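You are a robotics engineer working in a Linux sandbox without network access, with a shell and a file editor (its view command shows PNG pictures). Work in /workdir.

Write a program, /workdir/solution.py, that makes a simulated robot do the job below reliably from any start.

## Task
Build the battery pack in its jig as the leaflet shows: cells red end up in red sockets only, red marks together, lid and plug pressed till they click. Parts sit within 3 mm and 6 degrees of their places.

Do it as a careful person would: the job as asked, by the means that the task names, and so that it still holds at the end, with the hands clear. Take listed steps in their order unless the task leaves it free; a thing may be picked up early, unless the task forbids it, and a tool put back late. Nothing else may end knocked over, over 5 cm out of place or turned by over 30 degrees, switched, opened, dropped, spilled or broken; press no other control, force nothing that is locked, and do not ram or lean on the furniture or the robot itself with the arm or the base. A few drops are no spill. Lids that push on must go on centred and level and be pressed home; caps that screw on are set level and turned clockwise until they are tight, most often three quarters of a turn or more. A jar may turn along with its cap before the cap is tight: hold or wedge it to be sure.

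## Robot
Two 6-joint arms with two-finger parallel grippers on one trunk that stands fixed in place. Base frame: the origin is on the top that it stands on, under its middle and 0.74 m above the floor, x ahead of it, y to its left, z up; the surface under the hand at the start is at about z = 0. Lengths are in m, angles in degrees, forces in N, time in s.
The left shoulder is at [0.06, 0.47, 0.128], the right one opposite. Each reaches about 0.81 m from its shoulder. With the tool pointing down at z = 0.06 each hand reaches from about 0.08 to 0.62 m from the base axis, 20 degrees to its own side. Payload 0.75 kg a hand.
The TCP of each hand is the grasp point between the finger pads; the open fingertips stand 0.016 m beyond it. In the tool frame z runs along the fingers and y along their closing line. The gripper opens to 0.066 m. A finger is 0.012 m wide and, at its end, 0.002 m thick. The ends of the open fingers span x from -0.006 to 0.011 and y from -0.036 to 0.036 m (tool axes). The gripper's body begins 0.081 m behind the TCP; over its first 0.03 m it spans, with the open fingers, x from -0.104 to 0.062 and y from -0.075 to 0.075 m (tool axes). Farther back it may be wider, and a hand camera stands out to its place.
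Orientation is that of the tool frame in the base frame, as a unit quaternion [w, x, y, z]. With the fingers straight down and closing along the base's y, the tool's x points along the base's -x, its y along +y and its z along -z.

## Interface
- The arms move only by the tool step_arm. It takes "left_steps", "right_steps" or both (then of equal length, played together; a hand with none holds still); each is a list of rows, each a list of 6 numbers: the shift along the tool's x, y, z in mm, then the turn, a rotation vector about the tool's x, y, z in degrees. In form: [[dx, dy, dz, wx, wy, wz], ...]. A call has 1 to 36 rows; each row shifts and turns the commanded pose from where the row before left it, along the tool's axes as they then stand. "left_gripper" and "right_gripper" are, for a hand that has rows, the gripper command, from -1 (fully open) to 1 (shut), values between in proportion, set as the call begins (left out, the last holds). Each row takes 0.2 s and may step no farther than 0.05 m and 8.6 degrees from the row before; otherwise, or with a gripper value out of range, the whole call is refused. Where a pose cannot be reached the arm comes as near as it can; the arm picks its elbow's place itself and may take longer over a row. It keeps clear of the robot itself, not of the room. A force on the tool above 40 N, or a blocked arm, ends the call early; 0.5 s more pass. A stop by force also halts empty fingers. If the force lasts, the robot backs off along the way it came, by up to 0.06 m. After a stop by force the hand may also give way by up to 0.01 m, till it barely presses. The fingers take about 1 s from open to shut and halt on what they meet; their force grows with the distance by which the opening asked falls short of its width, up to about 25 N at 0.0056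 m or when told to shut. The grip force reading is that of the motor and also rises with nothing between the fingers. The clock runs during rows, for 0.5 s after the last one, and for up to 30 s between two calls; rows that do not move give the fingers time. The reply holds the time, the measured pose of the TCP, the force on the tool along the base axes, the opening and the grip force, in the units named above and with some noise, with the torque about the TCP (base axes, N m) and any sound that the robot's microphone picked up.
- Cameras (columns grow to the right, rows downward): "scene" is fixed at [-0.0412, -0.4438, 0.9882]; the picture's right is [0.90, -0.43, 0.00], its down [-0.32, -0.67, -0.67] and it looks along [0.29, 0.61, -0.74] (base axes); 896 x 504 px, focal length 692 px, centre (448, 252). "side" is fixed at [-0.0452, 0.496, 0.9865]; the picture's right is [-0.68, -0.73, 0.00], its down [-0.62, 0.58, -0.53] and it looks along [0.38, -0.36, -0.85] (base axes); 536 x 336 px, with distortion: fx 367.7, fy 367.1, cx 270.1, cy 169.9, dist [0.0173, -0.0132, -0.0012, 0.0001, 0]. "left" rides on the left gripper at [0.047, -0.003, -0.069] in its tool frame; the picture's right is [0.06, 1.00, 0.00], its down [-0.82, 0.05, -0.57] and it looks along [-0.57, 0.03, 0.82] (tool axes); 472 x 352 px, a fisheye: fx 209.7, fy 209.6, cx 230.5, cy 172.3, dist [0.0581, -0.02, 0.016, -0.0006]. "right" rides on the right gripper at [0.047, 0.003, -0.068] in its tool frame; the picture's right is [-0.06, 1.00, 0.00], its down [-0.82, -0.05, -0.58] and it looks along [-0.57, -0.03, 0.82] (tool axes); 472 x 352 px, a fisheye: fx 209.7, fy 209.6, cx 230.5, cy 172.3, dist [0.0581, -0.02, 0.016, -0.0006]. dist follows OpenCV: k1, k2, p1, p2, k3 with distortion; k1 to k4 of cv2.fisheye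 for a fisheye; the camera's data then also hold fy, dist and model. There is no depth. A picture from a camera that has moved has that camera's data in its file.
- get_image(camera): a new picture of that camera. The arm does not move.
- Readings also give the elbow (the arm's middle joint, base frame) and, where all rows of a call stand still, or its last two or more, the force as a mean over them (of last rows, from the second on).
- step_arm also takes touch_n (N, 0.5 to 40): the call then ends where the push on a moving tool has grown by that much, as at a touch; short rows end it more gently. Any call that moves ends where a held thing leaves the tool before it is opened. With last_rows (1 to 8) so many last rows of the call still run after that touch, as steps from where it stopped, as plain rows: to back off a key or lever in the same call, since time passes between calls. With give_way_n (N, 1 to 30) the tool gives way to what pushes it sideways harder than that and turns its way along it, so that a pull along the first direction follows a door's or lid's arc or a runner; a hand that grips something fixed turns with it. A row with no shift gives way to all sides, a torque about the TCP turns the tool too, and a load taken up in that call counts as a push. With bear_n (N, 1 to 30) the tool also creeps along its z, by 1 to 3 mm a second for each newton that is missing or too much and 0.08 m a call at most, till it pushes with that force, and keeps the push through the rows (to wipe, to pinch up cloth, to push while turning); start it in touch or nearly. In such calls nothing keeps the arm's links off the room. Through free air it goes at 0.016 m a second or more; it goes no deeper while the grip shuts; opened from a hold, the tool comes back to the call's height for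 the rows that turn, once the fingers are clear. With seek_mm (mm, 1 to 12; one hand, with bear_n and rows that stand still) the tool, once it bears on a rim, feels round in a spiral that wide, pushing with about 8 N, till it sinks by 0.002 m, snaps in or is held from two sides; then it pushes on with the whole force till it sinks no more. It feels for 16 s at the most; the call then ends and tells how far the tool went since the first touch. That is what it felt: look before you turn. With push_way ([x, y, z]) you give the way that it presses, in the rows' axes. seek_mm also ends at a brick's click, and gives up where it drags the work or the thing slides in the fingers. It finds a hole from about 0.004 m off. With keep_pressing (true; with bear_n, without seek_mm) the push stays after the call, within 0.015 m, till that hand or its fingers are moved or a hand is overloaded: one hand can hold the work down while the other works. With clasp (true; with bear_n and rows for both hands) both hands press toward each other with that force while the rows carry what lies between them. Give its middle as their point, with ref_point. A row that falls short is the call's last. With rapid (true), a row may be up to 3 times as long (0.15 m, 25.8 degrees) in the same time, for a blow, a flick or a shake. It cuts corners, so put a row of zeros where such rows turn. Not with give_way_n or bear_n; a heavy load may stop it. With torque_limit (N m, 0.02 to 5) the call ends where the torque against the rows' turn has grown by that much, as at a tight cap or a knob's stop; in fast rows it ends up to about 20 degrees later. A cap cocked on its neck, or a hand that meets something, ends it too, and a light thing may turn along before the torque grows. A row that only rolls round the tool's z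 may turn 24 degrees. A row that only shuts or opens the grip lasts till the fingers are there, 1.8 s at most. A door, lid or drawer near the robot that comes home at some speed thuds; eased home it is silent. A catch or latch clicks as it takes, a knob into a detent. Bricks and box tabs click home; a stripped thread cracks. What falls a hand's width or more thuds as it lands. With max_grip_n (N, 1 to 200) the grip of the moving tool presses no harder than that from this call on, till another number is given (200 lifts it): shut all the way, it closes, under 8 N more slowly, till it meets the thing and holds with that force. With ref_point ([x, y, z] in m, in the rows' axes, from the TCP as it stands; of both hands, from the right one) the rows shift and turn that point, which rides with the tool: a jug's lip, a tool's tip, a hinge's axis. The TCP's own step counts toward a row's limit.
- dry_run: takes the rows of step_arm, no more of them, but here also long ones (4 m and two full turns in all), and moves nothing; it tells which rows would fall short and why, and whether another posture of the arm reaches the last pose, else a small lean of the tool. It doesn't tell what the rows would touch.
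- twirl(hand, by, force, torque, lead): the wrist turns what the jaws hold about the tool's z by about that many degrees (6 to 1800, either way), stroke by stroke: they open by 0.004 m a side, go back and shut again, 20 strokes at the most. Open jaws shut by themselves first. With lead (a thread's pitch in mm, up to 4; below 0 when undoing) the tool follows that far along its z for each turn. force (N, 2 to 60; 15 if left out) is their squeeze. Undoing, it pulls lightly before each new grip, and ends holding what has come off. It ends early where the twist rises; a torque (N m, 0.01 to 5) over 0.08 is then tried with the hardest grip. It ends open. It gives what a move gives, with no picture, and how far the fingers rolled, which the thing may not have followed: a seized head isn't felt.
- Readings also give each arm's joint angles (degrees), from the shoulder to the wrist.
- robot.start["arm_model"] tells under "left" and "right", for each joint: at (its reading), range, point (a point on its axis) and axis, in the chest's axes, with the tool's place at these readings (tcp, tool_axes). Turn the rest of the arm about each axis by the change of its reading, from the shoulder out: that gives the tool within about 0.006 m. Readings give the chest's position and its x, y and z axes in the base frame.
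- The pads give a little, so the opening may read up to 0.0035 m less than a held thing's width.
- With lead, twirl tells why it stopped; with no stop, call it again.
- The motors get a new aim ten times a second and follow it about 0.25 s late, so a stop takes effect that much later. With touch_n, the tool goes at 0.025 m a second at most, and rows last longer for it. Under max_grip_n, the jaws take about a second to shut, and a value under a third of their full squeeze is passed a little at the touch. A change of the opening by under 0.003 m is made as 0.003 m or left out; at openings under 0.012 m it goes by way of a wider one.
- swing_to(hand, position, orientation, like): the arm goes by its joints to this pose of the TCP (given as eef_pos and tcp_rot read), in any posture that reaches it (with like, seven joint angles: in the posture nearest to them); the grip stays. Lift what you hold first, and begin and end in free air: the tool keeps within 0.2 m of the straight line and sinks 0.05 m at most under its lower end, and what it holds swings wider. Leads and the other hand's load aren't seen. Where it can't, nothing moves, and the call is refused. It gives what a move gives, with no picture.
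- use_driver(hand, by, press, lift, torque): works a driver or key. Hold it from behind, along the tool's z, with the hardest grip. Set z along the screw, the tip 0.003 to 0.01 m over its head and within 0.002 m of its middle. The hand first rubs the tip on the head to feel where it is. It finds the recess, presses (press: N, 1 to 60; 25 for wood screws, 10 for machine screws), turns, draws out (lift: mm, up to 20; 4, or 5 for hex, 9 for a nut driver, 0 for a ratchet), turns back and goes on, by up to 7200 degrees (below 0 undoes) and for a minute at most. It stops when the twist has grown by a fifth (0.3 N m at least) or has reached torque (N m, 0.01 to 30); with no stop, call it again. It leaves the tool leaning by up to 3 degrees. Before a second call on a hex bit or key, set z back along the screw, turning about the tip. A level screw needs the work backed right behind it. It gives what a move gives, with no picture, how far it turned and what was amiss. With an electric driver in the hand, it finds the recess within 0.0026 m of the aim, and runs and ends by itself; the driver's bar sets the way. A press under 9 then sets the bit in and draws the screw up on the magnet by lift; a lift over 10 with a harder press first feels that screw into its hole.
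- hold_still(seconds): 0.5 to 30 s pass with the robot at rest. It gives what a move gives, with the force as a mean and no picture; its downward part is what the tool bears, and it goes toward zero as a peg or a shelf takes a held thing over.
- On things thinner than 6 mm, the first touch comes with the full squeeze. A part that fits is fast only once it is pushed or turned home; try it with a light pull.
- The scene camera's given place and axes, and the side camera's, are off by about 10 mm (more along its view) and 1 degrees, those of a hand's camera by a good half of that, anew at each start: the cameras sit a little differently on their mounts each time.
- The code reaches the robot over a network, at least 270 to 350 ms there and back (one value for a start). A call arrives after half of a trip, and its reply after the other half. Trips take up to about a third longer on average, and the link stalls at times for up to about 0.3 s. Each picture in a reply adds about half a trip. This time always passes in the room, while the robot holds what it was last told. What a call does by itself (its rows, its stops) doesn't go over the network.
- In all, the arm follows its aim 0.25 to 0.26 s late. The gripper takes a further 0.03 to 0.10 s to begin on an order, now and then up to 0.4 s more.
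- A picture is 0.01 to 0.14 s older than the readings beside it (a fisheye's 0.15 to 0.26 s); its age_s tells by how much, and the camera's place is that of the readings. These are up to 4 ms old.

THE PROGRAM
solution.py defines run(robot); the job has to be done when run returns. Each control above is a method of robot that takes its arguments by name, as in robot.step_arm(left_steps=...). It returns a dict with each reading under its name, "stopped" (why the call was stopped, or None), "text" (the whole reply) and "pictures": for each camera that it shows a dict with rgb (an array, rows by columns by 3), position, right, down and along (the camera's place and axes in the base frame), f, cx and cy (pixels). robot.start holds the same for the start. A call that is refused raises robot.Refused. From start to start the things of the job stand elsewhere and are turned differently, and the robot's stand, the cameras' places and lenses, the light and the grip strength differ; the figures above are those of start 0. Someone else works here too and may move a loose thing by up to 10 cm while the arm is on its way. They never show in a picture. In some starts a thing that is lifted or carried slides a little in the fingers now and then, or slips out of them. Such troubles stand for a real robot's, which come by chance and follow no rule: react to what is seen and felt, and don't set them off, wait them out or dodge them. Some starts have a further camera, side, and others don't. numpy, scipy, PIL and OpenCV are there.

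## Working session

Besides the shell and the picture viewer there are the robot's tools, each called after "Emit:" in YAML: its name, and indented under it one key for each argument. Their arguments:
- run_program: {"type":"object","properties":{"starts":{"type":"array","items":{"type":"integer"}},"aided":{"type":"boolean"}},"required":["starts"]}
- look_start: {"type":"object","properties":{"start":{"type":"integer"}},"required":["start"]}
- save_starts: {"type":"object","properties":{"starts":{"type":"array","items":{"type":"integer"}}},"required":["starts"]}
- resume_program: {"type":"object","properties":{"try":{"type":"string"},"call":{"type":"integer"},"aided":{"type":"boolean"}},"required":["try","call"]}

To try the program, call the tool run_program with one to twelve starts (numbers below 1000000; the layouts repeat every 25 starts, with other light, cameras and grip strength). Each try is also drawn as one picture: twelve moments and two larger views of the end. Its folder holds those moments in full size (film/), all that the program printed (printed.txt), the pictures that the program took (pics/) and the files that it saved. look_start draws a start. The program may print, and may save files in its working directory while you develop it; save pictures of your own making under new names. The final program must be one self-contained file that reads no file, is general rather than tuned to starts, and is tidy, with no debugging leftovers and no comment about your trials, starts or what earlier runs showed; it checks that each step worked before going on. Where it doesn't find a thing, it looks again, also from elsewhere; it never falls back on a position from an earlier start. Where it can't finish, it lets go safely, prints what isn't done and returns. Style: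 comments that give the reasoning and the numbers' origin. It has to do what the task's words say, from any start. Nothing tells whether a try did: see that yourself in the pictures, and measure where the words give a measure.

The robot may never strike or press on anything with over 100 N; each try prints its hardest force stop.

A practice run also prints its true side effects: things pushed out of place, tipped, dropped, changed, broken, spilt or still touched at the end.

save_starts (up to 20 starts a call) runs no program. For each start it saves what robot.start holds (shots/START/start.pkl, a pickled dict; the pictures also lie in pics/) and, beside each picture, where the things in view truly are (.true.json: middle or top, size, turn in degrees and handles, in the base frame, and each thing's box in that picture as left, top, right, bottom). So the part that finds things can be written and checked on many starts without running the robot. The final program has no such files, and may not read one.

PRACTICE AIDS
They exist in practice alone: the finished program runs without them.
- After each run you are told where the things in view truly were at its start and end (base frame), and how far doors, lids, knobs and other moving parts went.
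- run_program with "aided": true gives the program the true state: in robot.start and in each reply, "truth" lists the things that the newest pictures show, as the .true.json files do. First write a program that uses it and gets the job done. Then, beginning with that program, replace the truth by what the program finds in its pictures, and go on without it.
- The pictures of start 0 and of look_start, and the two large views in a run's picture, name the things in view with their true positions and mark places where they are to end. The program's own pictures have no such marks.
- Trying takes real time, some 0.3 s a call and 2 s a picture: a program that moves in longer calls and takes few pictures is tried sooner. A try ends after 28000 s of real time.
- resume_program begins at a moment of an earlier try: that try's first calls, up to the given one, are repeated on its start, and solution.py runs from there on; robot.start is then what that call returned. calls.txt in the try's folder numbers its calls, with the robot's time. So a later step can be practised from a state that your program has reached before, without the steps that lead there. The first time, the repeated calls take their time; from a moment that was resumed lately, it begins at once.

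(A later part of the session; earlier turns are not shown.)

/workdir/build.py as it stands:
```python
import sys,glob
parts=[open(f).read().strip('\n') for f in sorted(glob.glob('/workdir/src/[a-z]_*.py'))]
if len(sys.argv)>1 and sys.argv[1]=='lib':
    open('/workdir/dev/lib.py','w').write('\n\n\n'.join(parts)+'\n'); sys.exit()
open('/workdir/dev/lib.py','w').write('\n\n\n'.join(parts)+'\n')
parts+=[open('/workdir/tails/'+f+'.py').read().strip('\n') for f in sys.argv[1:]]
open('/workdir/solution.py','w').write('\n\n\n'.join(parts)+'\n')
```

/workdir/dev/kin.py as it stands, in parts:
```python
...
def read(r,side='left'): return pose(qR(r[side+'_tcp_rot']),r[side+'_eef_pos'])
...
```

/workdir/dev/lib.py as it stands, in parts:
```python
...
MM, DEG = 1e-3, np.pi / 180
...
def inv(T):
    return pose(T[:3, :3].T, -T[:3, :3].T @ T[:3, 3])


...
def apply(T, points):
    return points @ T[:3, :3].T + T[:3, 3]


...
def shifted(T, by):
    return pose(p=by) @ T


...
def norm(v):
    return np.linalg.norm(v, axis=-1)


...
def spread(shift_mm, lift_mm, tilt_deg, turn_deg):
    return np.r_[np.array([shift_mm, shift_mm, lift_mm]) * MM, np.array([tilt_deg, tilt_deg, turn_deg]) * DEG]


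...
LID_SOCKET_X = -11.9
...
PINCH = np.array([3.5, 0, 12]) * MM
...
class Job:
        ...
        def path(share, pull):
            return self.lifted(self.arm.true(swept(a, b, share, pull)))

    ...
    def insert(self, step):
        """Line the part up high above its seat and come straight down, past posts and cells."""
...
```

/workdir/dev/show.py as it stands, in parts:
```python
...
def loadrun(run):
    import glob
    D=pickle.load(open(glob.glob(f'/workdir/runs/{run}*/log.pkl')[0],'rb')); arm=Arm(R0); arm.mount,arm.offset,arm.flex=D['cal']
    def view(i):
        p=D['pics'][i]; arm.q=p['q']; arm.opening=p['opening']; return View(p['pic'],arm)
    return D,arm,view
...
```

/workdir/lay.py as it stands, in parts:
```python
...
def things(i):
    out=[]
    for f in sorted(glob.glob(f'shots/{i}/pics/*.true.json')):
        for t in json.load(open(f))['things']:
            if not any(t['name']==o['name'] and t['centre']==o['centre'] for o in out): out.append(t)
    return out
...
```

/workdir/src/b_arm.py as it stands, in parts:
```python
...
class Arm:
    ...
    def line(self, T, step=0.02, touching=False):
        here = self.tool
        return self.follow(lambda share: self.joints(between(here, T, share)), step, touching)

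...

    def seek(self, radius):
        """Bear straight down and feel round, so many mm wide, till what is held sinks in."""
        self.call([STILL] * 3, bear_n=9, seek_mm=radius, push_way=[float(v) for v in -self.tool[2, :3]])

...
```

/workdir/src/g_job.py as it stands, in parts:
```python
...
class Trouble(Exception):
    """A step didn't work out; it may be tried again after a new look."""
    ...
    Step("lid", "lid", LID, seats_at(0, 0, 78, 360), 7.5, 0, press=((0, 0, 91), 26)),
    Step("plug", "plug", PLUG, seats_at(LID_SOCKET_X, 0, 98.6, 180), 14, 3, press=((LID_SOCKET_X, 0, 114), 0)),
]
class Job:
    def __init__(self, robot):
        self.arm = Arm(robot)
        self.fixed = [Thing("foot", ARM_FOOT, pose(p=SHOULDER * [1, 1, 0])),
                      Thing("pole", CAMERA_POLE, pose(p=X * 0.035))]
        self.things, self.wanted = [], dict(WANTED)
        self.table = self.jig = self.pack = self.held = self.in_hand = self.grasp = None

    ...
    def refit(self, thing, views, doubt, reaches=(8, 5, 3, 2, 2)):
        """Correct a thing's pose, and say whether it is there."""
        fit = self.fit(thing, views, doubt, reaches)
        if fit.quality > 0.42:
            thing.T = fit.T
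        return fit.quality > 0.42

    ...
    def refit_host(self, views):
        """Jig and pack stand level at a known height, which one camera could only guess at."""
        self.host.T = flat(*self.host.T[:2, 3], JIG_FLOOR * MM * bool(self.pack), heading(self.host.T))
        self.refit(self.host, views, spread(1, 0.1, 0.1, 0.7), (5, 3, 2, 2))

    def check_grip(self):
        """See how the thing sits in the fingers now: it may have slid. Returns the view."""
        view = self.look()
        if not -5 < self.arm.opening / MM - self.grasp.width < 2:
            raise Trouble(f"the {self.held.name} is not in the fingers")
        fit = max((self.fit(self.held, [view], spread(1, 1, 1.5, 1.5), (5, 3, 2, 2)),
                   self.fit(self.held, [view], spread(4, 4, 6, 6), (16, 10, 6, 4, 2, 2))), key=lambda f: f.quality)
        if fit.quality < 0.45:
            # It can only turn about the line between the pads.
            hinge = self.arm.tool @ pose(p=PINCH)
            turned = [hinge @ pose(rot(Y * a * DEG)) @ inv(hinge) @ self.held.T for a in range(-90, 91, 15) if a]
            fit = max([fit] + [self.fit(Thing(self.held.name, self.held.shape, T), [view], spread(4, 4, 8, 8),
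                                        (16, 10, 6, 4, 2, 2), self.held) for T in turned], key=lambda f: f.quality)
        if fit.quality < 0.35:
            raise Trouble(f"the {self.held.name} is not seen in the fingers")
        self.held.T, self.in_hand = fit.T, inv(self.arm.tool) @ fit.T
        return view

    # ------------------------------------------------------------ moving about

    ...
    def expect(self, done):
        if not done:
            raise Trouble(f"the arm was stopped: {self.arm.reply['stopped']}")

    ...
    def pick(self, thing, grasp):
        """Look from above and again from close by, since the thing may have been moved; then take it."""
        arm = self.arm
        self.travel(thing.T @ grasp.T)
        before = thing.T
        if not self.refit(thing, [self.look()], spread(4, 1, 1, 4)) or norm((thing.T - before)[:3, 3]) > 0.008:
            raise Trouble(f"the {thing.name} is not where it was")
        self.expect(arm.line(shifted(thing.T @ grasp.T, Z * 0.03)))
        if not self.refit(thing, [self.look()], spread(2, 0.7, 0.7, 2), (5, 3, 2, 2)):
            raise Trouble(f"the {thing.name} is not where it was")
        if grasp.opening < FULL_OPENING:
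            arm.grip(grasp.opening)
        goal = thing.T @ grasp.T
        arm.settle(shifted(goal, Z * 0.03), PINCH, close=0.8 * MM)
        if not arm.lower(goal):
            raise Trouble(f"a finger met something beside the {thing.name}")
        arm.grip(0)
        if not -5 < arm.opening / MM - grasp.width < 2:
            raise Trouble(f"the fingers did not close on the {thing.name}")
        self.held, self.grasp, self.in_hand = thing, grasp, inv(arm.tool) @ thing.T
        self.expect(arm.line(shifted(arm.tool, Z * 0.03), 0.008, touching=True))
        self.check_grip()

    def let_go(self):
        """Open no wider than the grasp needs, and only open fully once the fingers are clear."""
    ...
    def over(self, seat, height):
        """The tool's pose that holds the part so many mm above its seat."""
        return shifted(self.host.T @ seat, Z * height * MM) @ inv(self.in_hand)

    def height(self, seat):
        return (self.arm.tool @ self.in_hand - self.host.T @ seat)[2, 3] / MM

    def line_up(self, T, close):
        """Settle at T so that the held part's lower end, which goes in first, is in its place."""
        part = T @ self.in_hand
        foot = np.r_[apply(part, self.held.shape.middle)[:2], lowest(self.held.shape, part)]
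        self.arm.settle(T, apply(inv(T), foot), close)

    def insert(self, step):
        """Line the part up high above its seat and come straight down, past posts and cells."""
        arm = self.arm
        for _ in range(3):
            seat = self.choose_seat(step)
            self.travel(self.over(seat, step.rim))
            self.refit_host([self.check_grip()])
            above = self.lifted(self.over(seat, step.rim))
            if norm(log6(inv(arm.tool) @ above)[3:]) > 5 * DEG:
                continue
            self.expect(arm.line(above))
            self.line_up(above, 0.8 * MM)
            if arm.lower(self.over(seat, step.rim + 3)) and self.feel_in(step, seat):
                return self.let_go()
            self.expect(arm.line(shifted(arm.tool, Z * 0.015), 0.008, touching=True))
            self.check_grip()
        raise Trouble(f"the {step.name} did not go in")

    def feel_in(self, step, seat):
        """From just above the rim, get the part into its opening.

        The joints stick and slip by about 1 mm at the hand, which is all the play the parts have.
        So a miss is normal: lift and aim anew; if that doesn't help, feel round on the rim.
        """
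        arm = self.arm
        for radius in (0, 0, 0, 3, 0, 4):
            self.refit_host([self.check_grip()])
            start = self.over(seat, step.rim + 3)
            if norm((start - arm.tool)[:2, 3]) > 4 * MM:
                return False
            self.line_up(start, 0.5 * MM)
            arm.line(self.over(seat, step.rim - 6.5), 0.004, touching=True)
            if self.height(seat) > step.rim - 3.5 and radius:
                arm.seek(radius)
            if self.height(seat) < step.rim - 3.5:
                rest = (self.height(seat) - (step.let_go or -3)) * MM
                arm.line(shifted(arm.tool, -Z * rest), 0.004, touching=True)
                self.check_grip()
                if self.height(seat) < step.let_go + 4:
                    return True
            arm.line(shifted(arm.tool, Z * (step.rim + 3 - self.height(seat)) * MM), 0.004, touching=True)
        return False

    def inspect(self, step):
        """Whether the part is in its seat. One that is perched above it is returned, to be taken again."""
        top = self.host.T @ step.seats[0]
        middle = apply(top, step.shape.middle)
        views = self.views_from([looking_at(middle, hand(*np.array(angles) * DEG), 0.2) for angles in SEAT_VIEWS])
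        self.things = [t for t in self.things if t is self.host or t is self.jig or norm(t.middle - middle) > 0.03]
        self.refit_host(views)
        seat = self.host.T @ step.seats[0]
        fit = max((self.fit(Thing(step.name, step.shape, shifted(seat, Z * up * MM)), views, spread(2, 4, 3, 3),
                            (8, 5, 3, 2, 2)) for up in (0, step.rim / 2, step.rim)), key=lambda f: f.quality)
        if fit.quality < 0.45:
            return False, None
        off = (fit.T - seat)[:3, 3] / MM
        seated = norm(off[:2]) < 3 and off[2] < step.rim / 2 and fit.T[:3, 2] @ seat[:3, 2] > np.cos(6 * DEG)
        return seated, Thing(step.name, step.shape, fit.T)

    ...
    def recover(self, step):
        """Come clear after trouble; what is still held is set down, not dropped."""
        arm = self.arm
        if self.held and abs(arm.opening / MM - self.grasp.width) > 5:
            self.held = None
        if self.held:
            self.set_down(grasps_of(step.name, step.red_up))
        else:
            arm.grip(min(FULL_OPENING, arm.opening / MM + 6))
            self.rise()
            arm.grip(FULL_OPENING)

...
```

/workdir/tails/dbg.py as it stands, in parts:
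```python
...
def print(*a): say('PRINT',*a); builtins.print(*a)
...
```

```bash
cd /workdir && grep -v "^   fit" runs/015_start7/log.txt | cut -c1-200 | tail -n +3
```

```text
 SETDOWN plug [259.6 300.8   6.7]
STEP base t 98.4
 PICK base [300.8  69.1  43.6] firm 51.7 66 tilt 0 cost 0.5 q [-59.  29.  86.  -0.  65. -60.]
  call t135.4 {} stopped in row 3 (left hand): the held thing left the tool; the commanded pose is now the measured one  open 0.0245 F [0.4, 0.3, 2.7] [-0.1 -0.6 74.7  0.1  0.3 -0.3]
PRINT base: the base is not in the fingers
 INSPECT True [-1.7  0.3 -0.9]
STEP cell 1 t 152.6
 PICK cell [277.  418.2  40.5] firm 21 40 tilt 0 cost 0.0 q [-13. -17. 138.  -0.  60.   2.]
PRINT cell 1: the cell can't be put in as it is held
 SETDOWN cell [439.8 419.4  34.9]
 INSPECT False None
 SURVEY pic 40 jig [351 209   8]; pack [349 210  52]; cell stand [329 395  12]; plug stand [478 367   8]; casing [470 117  36]; lid [310 -44  10]; cell1 [485 227  36]; cell1 [241 178  36]; cell1 [334 
 PICK cell [329.3 371.2  40.7] firm 21 40 tilt 0 cost 0.0 q [-20.  -6. 126.  -0.  59.  -5.]
  line [ 0.9 -0.2 26.3 -0.1  1.2  0. ] -> [-1.5  0.9 14.8  0.2 -0.1  0. ] F [4.4, -4.5, -1.6]
  line [-1.5  0.9 14.8  0.2 -0.1  0. ] -> [-1.5  0.6 13.5  0.1 -0.3  0. ] F [0.4, -1.2, 1.6]
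 INSPECT True [0.2 0.7 2.7]
STEP cell 2 t 294.9
 PICK cell [485.4 226.6  35.6] firm 21 40 tilt 0 cost 0.0 q [-30.  30.  75.   0.  74.   0.]
  line [-1.   0.7 24.5  0.9  0.8 -0. ] -> [-2.5 -1.5 16.9 -0.2  0.3 -0. ] F [3.9, -5.1, 0.5]
  line [-2.5 -1.5 16.9 -0.2  0.3 -0. ] -> [-3.3 -1.  13.2 -0.2  0.5 -0. ] F [-1.3, 0.5, 0.4]
 INSPECT True [ 0.2 -0.5  0.5]
STEP cell 3 t 363.5
 PICK cell [241.  177.7  36.2] firm 21 40 tilt 0 cost 0.0 q [-58.   5. 114.  -0.  61.   2.]
  line [-0.2 -0.2 25.3 -0.7 -0.4  0. ] -> [ 0.1 -0.5 20.7 -0.2 -0.6  0. ] F [-1.0, -0.5, 11.5]
  line [ 0.1 -0.5 20.7 -0.2 -0.6  0. ] -> [-0.9 -0.8 24.9 -0.2 -0.7  0. ] F [0.4, -1.1, -4.9]
  line [ 0.8 -0.6 25.8  1.8  0.1  0. ] -> [-0.3 -0.4 14.4  0.1  0.1  0. ] F [5.0, -4.8, 0.2]
  line [-0.3 -0.4 14.4  0.1  0.1  0. ] -> [-0.7 -0.2 11.1  0.1 -0.1  0. ] F [0.3, 0.0, 1.7]
 INSPECT True [ 0.1 -0.   2.6]
STEP cell 4 t 439.5
 PICK cell [380.1 420.3  42. ] firm 21 40 tilt 0 cost 0.1 q [ -9.   1. 118.   0.  61.   6.]
  line [-0.4 -0.2 25.3  0.9 -0.5  0. ] -> [ 0.2 -2.3 17.5 -0.4 -0.3  0. ] F [4.0, -2.4, 11.1]
  line [ 0.2 -2.3 17.5 -0.4 -0.3  0. ] -> [ 3.3 -5.3 17.1 -1.1 -1.   0. ] F [2.8, -3.8, 12.2]
  line [-1.3  0.5 17.3  3.4  3.5  0. ] -> [-1.1 -0.2 24.2  3.4  3.7  0. ] F [0.4, -1.0, -4.8]
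  line [-0.3  0.  25.6  1.8  2.2  0. ] -> [-1.   0.3 14.9 -0.1  0.1  0. ] F [5.2, -4.5, -0.4]
  line [-1.   0.3 14.9 -0.1  0.1  0. ] -> [-1.   0.3 12.1 -0.3 -0.   0. ] F [0.7, -0.4, 2.5]
 INSPECT True [0.2 0.2 1.1]
STEP cell 5 t 538.8
 PICK cell [334.  487.6  36.2] firm 21 40 tilt 0 cost 0.0 q [  3.  -7. 129.   0.  58.   3.]
  line [-0.2  0.  25.6  0.2 -0.5  0. ] -> [-0.5  0.1 15.6  0.2 -0.  -0. ] F [1.8, -1.2, 1.9]
  line [-0.5  0.1 15.6  0.2 -0.  -0. ] -> [-0.4 -0.2 13.5 -0.  -0.  -0. ] F [1.0, -0.9, 2.2]
 INSPECT True [-0.4 -0.4  1.1]
STEP cell 6 t 611.4
 PICK cell [440.1 420.3  36.2] firm 21 40 tilt 1 cost 0.1 q [ -8.  11. 106.   1.  63.   7.]
  line [-0.4  1.1 24.5 -0.   0.1 -0. ] -> [-0.1 -0.5 16.6 -0.   0.  -0. ] F [0.8, 0.1, 0.9]
  line [-0.1 -0.5 16.6 -0.   0.  -0. ] -> [-0.3 -0.6 12.3  0.1  0.1 -0. ] F [0.0, -1.1, 1.8]
 INSPECT True [-0.2  0.4  2.3]
STEP casing t 683.3
 PICK casing [470.3 117.   35.5] firm 59.2 66 tilt 0 cost 0.9 q [ -40.   42.   57.   -0.   81. -101.]
  line [-0.   0.9 24.9 -0.6 -0.  -0.1] -> [-0.5 -0.4 15.6 -0.2 -0.   0.1] F [1.5, 0.0, 1.7]
  line [-0.5 -0.4 15.6 -0.2 -0.   0.1] -> [-0.1 -0.8  0.5 -0.1 -0.2  0.3] F [0.8, 0.6, 13.8]
 INSPECT True [ 0.1 -0.1  0.8]
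STEP lid t 757.2
 PICK lid [309.9 -44.3  10.4] firm 58.8 66 tilt 10 cost 1.6 q [-61.  47.  57.  -9.  70.  54.]
  line [-0.3 -0.1 10.3  0.1 -0.1  0.3] -> [-0.1 -0.4  2.6 -0.3  0.4  0.2] F [1.0, -2.0, 3.3]
  line [-0.1 -0.4  2.6 -0.3  0.4  0.2] -> [ 0.2 -0.8  1.3 -0.4  0.5  0.2] F [-0.4, 1.2, 8.9]
 INSPECT True [ 0.1 -0.   1.2]
  call t832.6 {}  ['heard: snap'] open 0.0265 F [-0.8, -0.2, 14.2] 
STEP plug t 837.2
 PICK plug [258.5 302.7   7.2] firm 21.6 30 tilt 40 cost 2.5 q [-74.   5. 143.  51.  55.  35.]
  line [ 1.2  0.9 17.  -0.4  0.1  0.1] -> [ 1.2 -0.8 12.1  0.2 -0.6 -0.4] F [-4.3, 2.3, 10.7]
  line [ 1.2 -0.8 12.1  0.2 -0.6 -0.4] -> [ 0.6 -0.4 15.5  0.3 -0.3 -0.6] F [1.8, -0.5, -4.1]
  line [-0.   0.2 17.7 -0.1 -0.3  0.5] -> [ 0.6 -0.4 12.  -0.1 -0.9 -0.5] F [-5.7, 2.5, 9.2]
  line [ 0.6 -0.4 12.  -0.1 -0.9 -0.5] -> [ 0.2 -0.4 15.9 -0.1 -0.9 -0.6] F [0.8, -0.1, -3.9]
  line [ 0.1  0.  16.9 -0.1 -0.8 -0. ] -> [ 0.1 -0.4 12.1 -0.2 -0.6 -0.3] F [-4.2, 1.6, 9.3]
  line [ 0.1 -0.4 12.1 -0.2 -0.6 -0.3] -> [ 0.8  0.8 16.4  0.1 -0.4 -0.2] F [0.6, -0.3, -3.9]
  line [ 1.7 -0.2 18.5 -0.9 -0.1  0.1] -> [ 0.3 -0.3 11.7  0.  -0.5 -0.4] F [-4.1, 1.9, 9.8]
  call t921.0 {'bear_n': 9, 'seek_mm': 3} stopped in row 3 (left hand): it sank and bears again, or is held from two sides; the commanded pose is now th ['the left tool went since the first touch: [-0
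  line [ 0.2 -0.6  7.6  0.2 -0.7 -0.2] -> [ 1.6 -1.   8.  -0.2 -1.2 -0. ] F [-3.5, 2.3, 6.0]
  line [ 2.  -1.7  8.4 -0.4 -1.4 -0.4] -> [ 0.1 -2.2 13.2 -0.4 -0.7 -0.6] F [1.4, -2.4, -10.5]
  line [ 0.3  1.2 17.4 -0.4 -0.4 -0.2] -> [ 1.6 -1.4 13.6 -0.8 -0.6 -0.1] F [-3.9, 3.7, 3.7]
  line [ 1.6 -1.4 13.6 -0.8 -0.6 -0.1] -> [ 0.6 -2.4 14.3 -0.6 -0.  -0.1] F [1.4, -1.3, -10.6]
  line [-0.1  0.1 17.4  0.2  0.  -0.3] -> [ 1.  -0.8 13.9 -1.  -0.7  0.2] F [-2.3, 1.1, 5.8]
  call t957.9 {'bear_n': 9, 'seek_mm': 4}  ['the left tool went since the first touch: [0.0062, 0.0004, -0.0012]'] open 0.0209 F [-6.8, 1.7, 10.9] [ 8.1 -1.9 12.6 -1.9 -1.8 -6. ]
  line [ 8.1 -1.9 12.6 -1.9 -1.8 -6. ] -> [ 7.4 -1.7 13.1 -1.5 -0.9 -5.3] F [-2.7, -1.1, -3.0]
  line [-0.6 -1.2 16.4  0.2  0.6 -0. ] -> [ 1.1  0.5 12.8  0.1 -0.5 -0. ] F [-4.3, 2.1, 10.9]
  line [ 1.1  0.5 12.8  0.1 -0.5 -0. ] -> [-0.8  1.9 13.   0.5  0.5  0.5] F [2.0, -2.2, -7.7]
  line [-0.9  1.1 15.5  0.3 -0.1  0.1] -> [ 2.  -0.1 13.5  0.2 -0.6 -0.2] F [-5.7, 5.2, 9.7]
  line [ 2.  -0.1 13.5  0.2 -0.6 -0.2] -> [ 1.1  0.9 13.7  0.5 -0.1  0.2] F [-0.4, 0.9, -8.5]
  line [-0.7  0.4 16.7  0.9  0.2 -0.1] -> [ 1.1  0.3 13.7 -0.1 -0.6  0. ] F [-4.5, 2.7, 7.6]
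  line [ 1.1  0.3 13.7 -0.1 -0.6  0. ] -> [-0.4  1.5 13.8  0.2  0.2  0.5] F [0.7, 0.0, -9.2]
  line [-0.1 -1.4 18.2 -0.2  0.1  0.1] -> [ 2.9  1.9 13.8  0.2 -0.8  0.1] F [-5.5, 3.9, 11.2]
  call t1025.6 {'bear_n': 9, 'seek_mm': 3}  ['the left tool went since the first touch: [-0.0019, 0.0001, -0.0017]'] open 0.0209 F [-2.3, -2.7, 2.7] [ 0.4  1.6 11.7 -0.   0.2 -3.6]
  line [ 0.4  1.6 11.7 -0.   0.2 -3.6] -> [ 1.5  5.3 12.5  0.4  1.  -3.2] F [-0.7, -2.6, -9.9]
  line [ 0.2 -0.1 16.1 -0.4  0.3  0.2] -> [ 1.3 -0.1 12.4 -0.2 -0.6 -0.2] F [-3.2, 3.6, 5.5]
  line [ 1.3 -0.1 12.4 -0.2 -0.6 -0.2] -> [-0.1 -0.  13.8  0.4 -0.1 -0.5] F [1.9, -1.6, -10.8]
  line [-0.2  0.8 16.5 -0.1 -0.5 -0.2] -> [ 3.4 -0.  13.4 -0.4 -1.1 -0.1] F [-4.9, 4.6, 5.7]
  line [ 3.4 -0.  13.4 -0.4 -1.1 -0.1] -> [ 3.9  0.4 13.7 -0.2 -0.6 -0.1] F [0.4, -3.0, -9.4]
  line [-0.4 -1.3 19.1 -0.7 -0.3 -0.3] -> [ 2.  -0.4 13.4 -0.4 -1.1 -0.3] F [-4.2, 5.2, 9.0]
  line [ 2.  -0.4 13.4 -0.4 -1.1 -0.3] -> [ 1.2 -0.  13.5 -0.1 -0.7 -0.4] F [0.8, -0.5, -10.1]
  line [ 0.4  0.4 16.1 -0.3 -0.6 -0.2] -> [ 1.  -0.2 13.8 -0.6 -0.4 -0. ] F [-4.3, 2.5, 4.3]
  call t1083.3 {'bear_n': 9, 'seek_mm': 3}  ['the left tool went since the first touch: [0.0032, -0.0003, -0.001]'] open 0.0209 F [-3.9, 0.9, 6.5] [ 4.7 -1.1 12.7 -0.5 -0.8 -2.9]
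  line [ 4.7 -1.1 12.7 -0.5 -0.8 -2.9] -> [ 0.2 -1.9 12.8 -0.4  0.2 -2.2] F [0.6, 0.6, -9.5]
  line [ 0.4  0.3 16.7 -0.2 -0.2 -0.3] -> [ 0.9 -1.2 12.3 -0.5 -0.4 -0. ] F [-4.1, 4.2, 6.6]
  line [ 0.9 -1.2 12.3 -0.5 -0.4 -0. ] -> [-0.4 -1.8 12.6 -0.5  0.3  0.2] F [1.1, -1.5, -11.6]
  line [ 0.6  1.3 17.2 -0.2 -0.3 -0.1] -> [ 1.4 -2.1 12.6 -0.6 -0.5  0.1] F [-2.8, 2.0, 3.4]
  call t1118.8 {'bear_n': 9, 'seek_mm': 4}  ['the left tool went since the first touch: [0.0029, -0.0028, -0.0017]'] open 0.0209 F [-3.7, 2.7, 4.6] [ 4.1 -5.3 11.3 -0.5 -0.6 -2.4]
  line [ 4.1 -5.3 11.3 -0.5 -0.6 -2.4] -> [ 2.8 -4.9 10.7 -0.2  0.2 -2.2] F [0.8, -0.7, -8.9]
PRINT plug: the plug did not go in
  call t1130.9 {}  ['heard: pop'] open 0.0209 F [-1.0, 4.1, -1.2] 
 SETDOWN plug [260.2 218.2   6.7]
 INSPECT False None
 SURVEY pic 149 jig [351 209   8]; pack [352 210  58]; cell stand [329 395  12]; plug stand [478 367   8]; plug [262 218   7]; leaflet [649 178 128]
 PICK plug [261.7 218.4   7.3] firm 21.6 30 tilt 34 cost 2.5 q [-71.  20. 114.  31.  69.  31.]
  line [-0.  -0.3 17.4 -0.   0.2 -0.3] -> [-0.7  1.6  6.9  0.1 -0.   0.1] F [-0.8, -0.3, 2.4]
  line [-0.7  1.6  6.9  0.1 -0.   0.1] -> [-2.   2.8  1.9  0.1  0.1  0.1] F [-0.5, -0.7, 1.5]
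  call t1232.8 {'left_gripper': 0.09090909090909094}  ['heard: thud'] open 0.0299 F [0.2, 0.8, 2.7] 
 INSPECT False None
 SURVEY pic 166 jig [351 209   8]; pack [352 210  58]; cell stand [329 395  12]; plug stand [478 367   7]; leaflet [649 178 128]
PRINT plug: no plug is to be seen
 INSPECT False None
 SURVEY pic 177 jig [351 209   8]; pack [352 210  58]; cell stand [329 395  11]; plug stand [478 367   8]; leaflet [649 178 128]
PRINT plug: no plug is to be seen
 INSPECT False None
 SURVEY pic 188 jig [351 209   8]; pack [352 210  58]; cell stand [329 395  12]; plug stand [478 367   7]; leaflet [649 178 128]
PRINT plug: no plug is to be seen
 INSPECT False None
 SURVEY pic 199 jig [351 209   8]; pack [352 210  58]; cell stand [329 395  12]; plug stand [478 367   8]; leaflet [649 178 128]
PRINT plug: no plug is to be seen
 INSPECT False None
 SURVEY pic 210 jig [351 209   8]; pack [352 210  58]; cell stand [329 395  12]; plug stand [478 367   8]; leaflet [649 178 128]
PRINT Stopped: the plug could not be put in. Not done: plug.
END t 1420.8 cpu 42
```

```bash
cd /workdir && grep -n "base(held)" runs/015_start7/log.txt | cut -c1-130; grep "t921" runs/015_start7/log.txt; grep -B12 -A8 "t921" runs/015_start7/log.txt | grep fit | cut -c1-130; python - <<'E'
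import sys; sys.path.insert(0,'dev')
from show import *
D,arm,view=loadrun('015_start7')
print([(i,round(p['t'])) for i,p in enumerate(D['pics']) if 830<p['t']<945])
E
sed -n 60,75p runs/015_start7/calls.txt | tr '\n' ';'
```

```text
14:   fit base(held) pic21 q0.50 n735 [ 0.1  1.  -0.1  0.6 -0.   0. ] at [300.4  70.1  28. ]
15:   fit base(held) pic21 q0.47 n743 [ 0.1  0.9 -0.1  0.1 -0.1  0. ] at [300.4  69.9  28. ]
16:   fit base(held) pic22 q0.57 n736 [ 0.1  0.  -0.1 -0.  -0.3  0.1] at [352.4 211.6 102. ]
17:   fit base(held) pic22 q0.57 n736 [ 0.1  0.  -0.1 -0.  -0.3  0.1] at [352.4 211.6 102. ]
  call t921.0 {'bear_n': 9, 'seek_mm': 3} stopped in row 3 (left hand): it sank and bears again, or is held from two sides; the commanded pose is now th ['the left tool went since the first touch: [-0.0003, -0.0005, -0.0044]', 'heard: snap'] open 0.0209 F [-1.7, 1.4, 2.5] [ 0.2 -0.6  7.6  0.2 -0.7 -0.2]
   fit pack pic116 q0.44 n632 [ 0.2 -0.1  0.1  0.   0.  -0.1] at [351.6 209.5   8.1]
   fit plug(held) pic117 q0.65 n77 [ 0.  -0.  -0.2  0.4  1.1  0.2] at [352.1 221.2 122.7]
   fit plug(held) pic117 q0.75 n61 [-0.2 -0.3  0.1  0.2 -0.5 -0. ] at [351.9 220.9 123. ]
   fit pack pic117 q0.36 n635 [ 0.7 -0.3 -0.  -0.  -0.   0.3] at [352.2 209.3   8. ]
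   fit plug(held) pic118 q0.61 n80 [-0.   0.3 -0.2  0.2  1.6  0.1] at [352.4 222.9 123.3]
   fit plug(held) pic118 q0.55 n53 [-0.5  0.   0.  -0.4  0.   0.3] at [351.9 222.6 123.6]
   fit pack pic118 q0.39 n632 [ 0.6 -0.1 -0.1 -0.  -0.1  0.2] at [352.1 209.4   7.9]
   fit plug(held) pic119 q0.73 n67 [ 0.   0.2  0.2 -0.2 -0.1 -0. ] at [353.3 221.2 114.9]
   fit plug(held) pic119 q0.74 n65 [ 0.2 -1.2  0.2 -0.3 -0.2 -0.5] at [353.5 219.8 114.9]
   fit plug(held) pic120 q0.64 n72 [-0.1  0.2 -0.  -0.2 -0.  -0. ] at [351.7 219.9 120.1]
   fit plug(held) pic120 q0.61 n72 [-0.5  0.2 -0.  -0.3  0.  -0.3] at [351.3 219.9 120.1]
   fit pack pic120 q0.09 n604 [ 1.2 -0.1  0.   0.   0.  -0. ] at [352.8 209.5   8. ]
[(111, 841), (112, 844), (113, 858), (114, 868), (115, 874), (116, 884), (117, 889), (118, 898), (119, 922), (120, 925), (121, 934)]
60 107.4 s get_image;61 108.9 s step_arm;62 110.3 s step_arm;63 111.8 s step_arm;64 113.3 s step_arm;65 114.7 s step_arm;66 116.2 s step_arm;67 118.1 s step_arm;68 120.5 s step_arm;69 120.8 s get_image;70 123.5 s step_arm;71 128.0 s step_arm;72 128.3 s get_image;73 129.8 s step_arm;74 131.0 s step_arm;75 132.7 s step_arm;
```

```bash
cd /workdir
python dev/show.py 015_start7 112,113,114,118 1.3 2
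```

```text
(no output)
```

View /tmp/s.png

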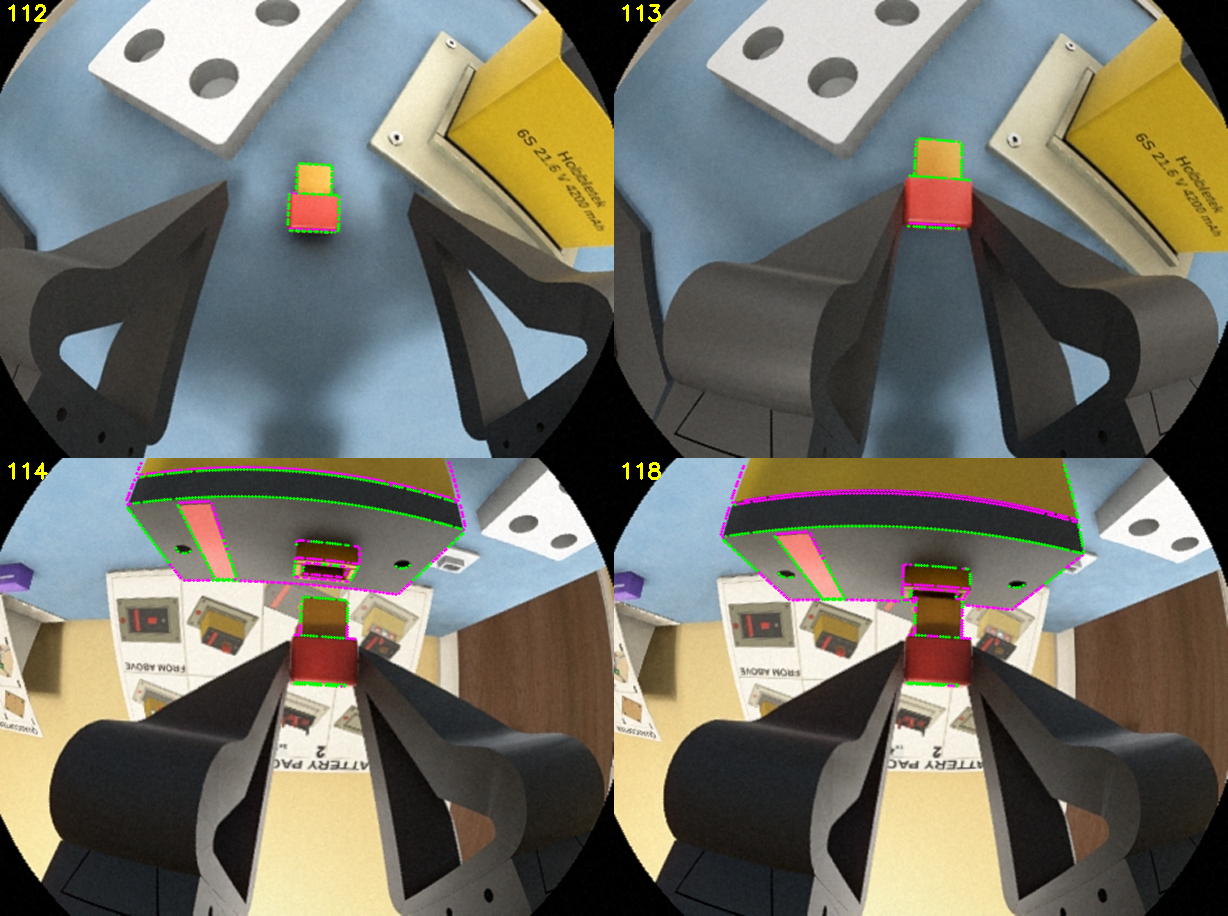

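```bash
cd /workdir && python - <<'E'
p='/workdir/src/b_arm.py'; s=open(p).read()
s=s.replace("def seek(self, radius):","def seek(self, radius, force):").replace("bear_n=9,","bear_n=force,")
open(p,'w').write(s)
p='/workdir/src/g_job.py'; s=open(p).read()
s=s.replace("""98.6, 180), 14, 3, press=((LID_SOCKET_X, 0, 114), 0)),""","""105.6, 180), 7.3, 0, press=((LID_SOCKET_X, 0, 120.4), 0)),""")
s=s.replace("""        self.refit(self.host, views, spread(1, 0.1, 0.1, 0.7), (5, 3, 2, 2))
""","""        loose = self.held is not None and self.held.name == "plug"  # seen from the side and close by
        return self.refit(self.host, views, spread(1, 1, 0.5, 0.7) if loose else spread(1, 0.1, 0.1, 0.7), (5, 3, 2, 2))
""")
a=s.index("        fit = max((self.fit(self.held, [view], spread(1, 1, 1.5"); b=s.index("        if fit.quality < 0.45:\n            # It can only")
s=s[:a]+'''        self.held.T = self.arm.tool @ self.gripped
        fit = self.fit(self.held, [view], spread(1, 0.3, 1.5, 1.5), (5, 3, 2, 2))
        stayed = fit
        wide = self.fit(self.held, [view], spread(4, 4, 6, 6), (16, 10, 6, 4, 2, 2))
        if wide.quality > fit.quality + 0.12:
            fit = wide
'''+s[b:]
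s=s.replace("""        self.held.T, self.in_hand = fit.T, inv(self.arm.tool) @ fit.T
""","""        self.held.T, self.in_hand = fit.T, inv(self.arm.tool) @ fit.T
        if fit is not stayed:
            self.gripped = self.in_hand
""")
s=s.replace("self.held = self.in_hand = self.grasp","self.held = self.in_hand = self.gripped = self.grasp")
s=s.replace("""        self.held, self.grasp, self.in_hand = thing, grasp, inv(arm.tool) @ thing.T
""","""        # Closing has brought the thing to the middle between the fingers.
        self.in_hand = inv(arm.tool) @ thing.T
        self.in_hand = self.gripped = shifted(self.in_hand, -Y * apply(self.in_hand @ grasp.T, PINCH)[1])
        self.held, self.grasp = thing, grasp
""")
a=s.index("        for radius in (0, 0, 0, 3, 0, 4):"); b=s.index("    def inspect(")
s=s[:a]+'''        latching = step.name == "plug"  # its catch is met 2 mm in, and it can't be left standing there
        for radius in (2, 3, 3, 4) if latching else (0, 0, 0, 3, 0, 4):
            self.refit_host([self.check_grip()])
            start = self.over(seat, step.rim + 3)
            if norm((start - arm.tool)[:2, 3]) > 4 * MM:
                return False
            self.line_up(start, 0.5 * MM)
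            arm.line(self.over(seat, step.rim - 6.5), 0.004, touching=True)
            depth = step.rim - self.height(seat)
            entered = depth > 5.5 or depth > 3.5 and arm.reply["left_ft_force"][2] < 7
            if radius and not entered and not arm.clicked:
                arm.seek(radius, 18 if latching else 9)
                entered = step.rim - self.height(seat) > 5
            if entered and not arm.clicked:
                rest = (self.height(seat) - (step.let_go or -3)) * MM
                arm.line(shifted(arm.tool, -Z * rest), 0.004, touching=True)
                self.check_grip()
            if arm.clicked or entered and self.height(seat) < step.let_go + 4:
                return True
            arm.line(shifted(arm.tool, Z * (step.rim + 3 - self.height(seat)) * MM), 0.004, touching=True)
        return False

'''+s[b:]
s=s.replace("""        self.things = [t for t in self.things if t is self.host or t is self.jig or norm(t.middle - middle) > 0.03]
""","")
s=s.replace("""                return self.let_go()
""","""                self.things.remove(self.held)
                return self.let_go()
""")
s=s.replace("""        if self.held and abs(arm.opening / MM - self.grasp.width) > 5:
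            self.held = None
""","""        if self.held and (arm.clicked or abs(arm.opening / MM - self.grasp.width) > 5):
            self.things.remove(self.held)
            self.held = None
""")
s=s.replace("""        if not done:
            raise Trouble(f"the arm was stopped: {self.arm.reply['stopped']}")""","""        if not done:
            raise Trouble(self.arm.reply["stopped"].partition(": ")[2].partition(";")[0])""")
open(p,'w').write(s)
E
cat > dev/summ.py <<'E'
"""python dev/summ.py NNN : one compact line per try"""
import sys,glob,re
for d in sorted(glob.glob(f'/workdir/runs/{sys.argv[1]}*'),key=lambda d:int(d.split('start')[1])):
    try: L=open(d+'/log.txt').read().split('\n')
    except: print(d,'no log'); continue
    out=[]; n=0; sk=0; cur='pre'
    def flush():
        if cur!='pre' or notes: out.append(f"{cur}:{n}{'s'*sk}"+(''.join(notes)))
    notes=[]
    for l in L:
        if l.startswith('STEP'): flush(); cur=l.split(' t ')[0][5:].replace('cell ','c'); n=0; sk=0; notes=[]
        elif l.startswith('  line'):
            m=re.findall(r'\[([^\]]*)\]',l)
            if len(m)==3:
                a,b=float(m[0].split()[2]),float(m[1].split()[2]); rim={'base':8.5,'lid':7.5,'plug':7.3}.get(cur,22)
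                if a>rim and b<a-.5: n+=1
        elif 'seek_mm' in l: sk+=1
        elif 'FETCH' in l: notes.append('(F'+l.split()[1][:2]+')')
        elif l.startswith('PRINT') and 'built' not in l: notes.append('<'+l[6:].split(': ',1)[1][:45]+'>')
        elif 'Traceback' in l: notes.append('CRASH')
        elif 'heard' in l and 'snap' not in l: notes.append('{'+l.split('heard: ')[1][:8].strip("']")+'}')
        elif 'INSPECT False' in l: notes.append('!')
    flush(); print(d.split('_')[1],'BUILT' if any('built' in l for l in L) else 'FAILED',' '.join(out),[l for l in L if l.startswith('END')])
E
python build.py dbg
```

```text
(no output)
```

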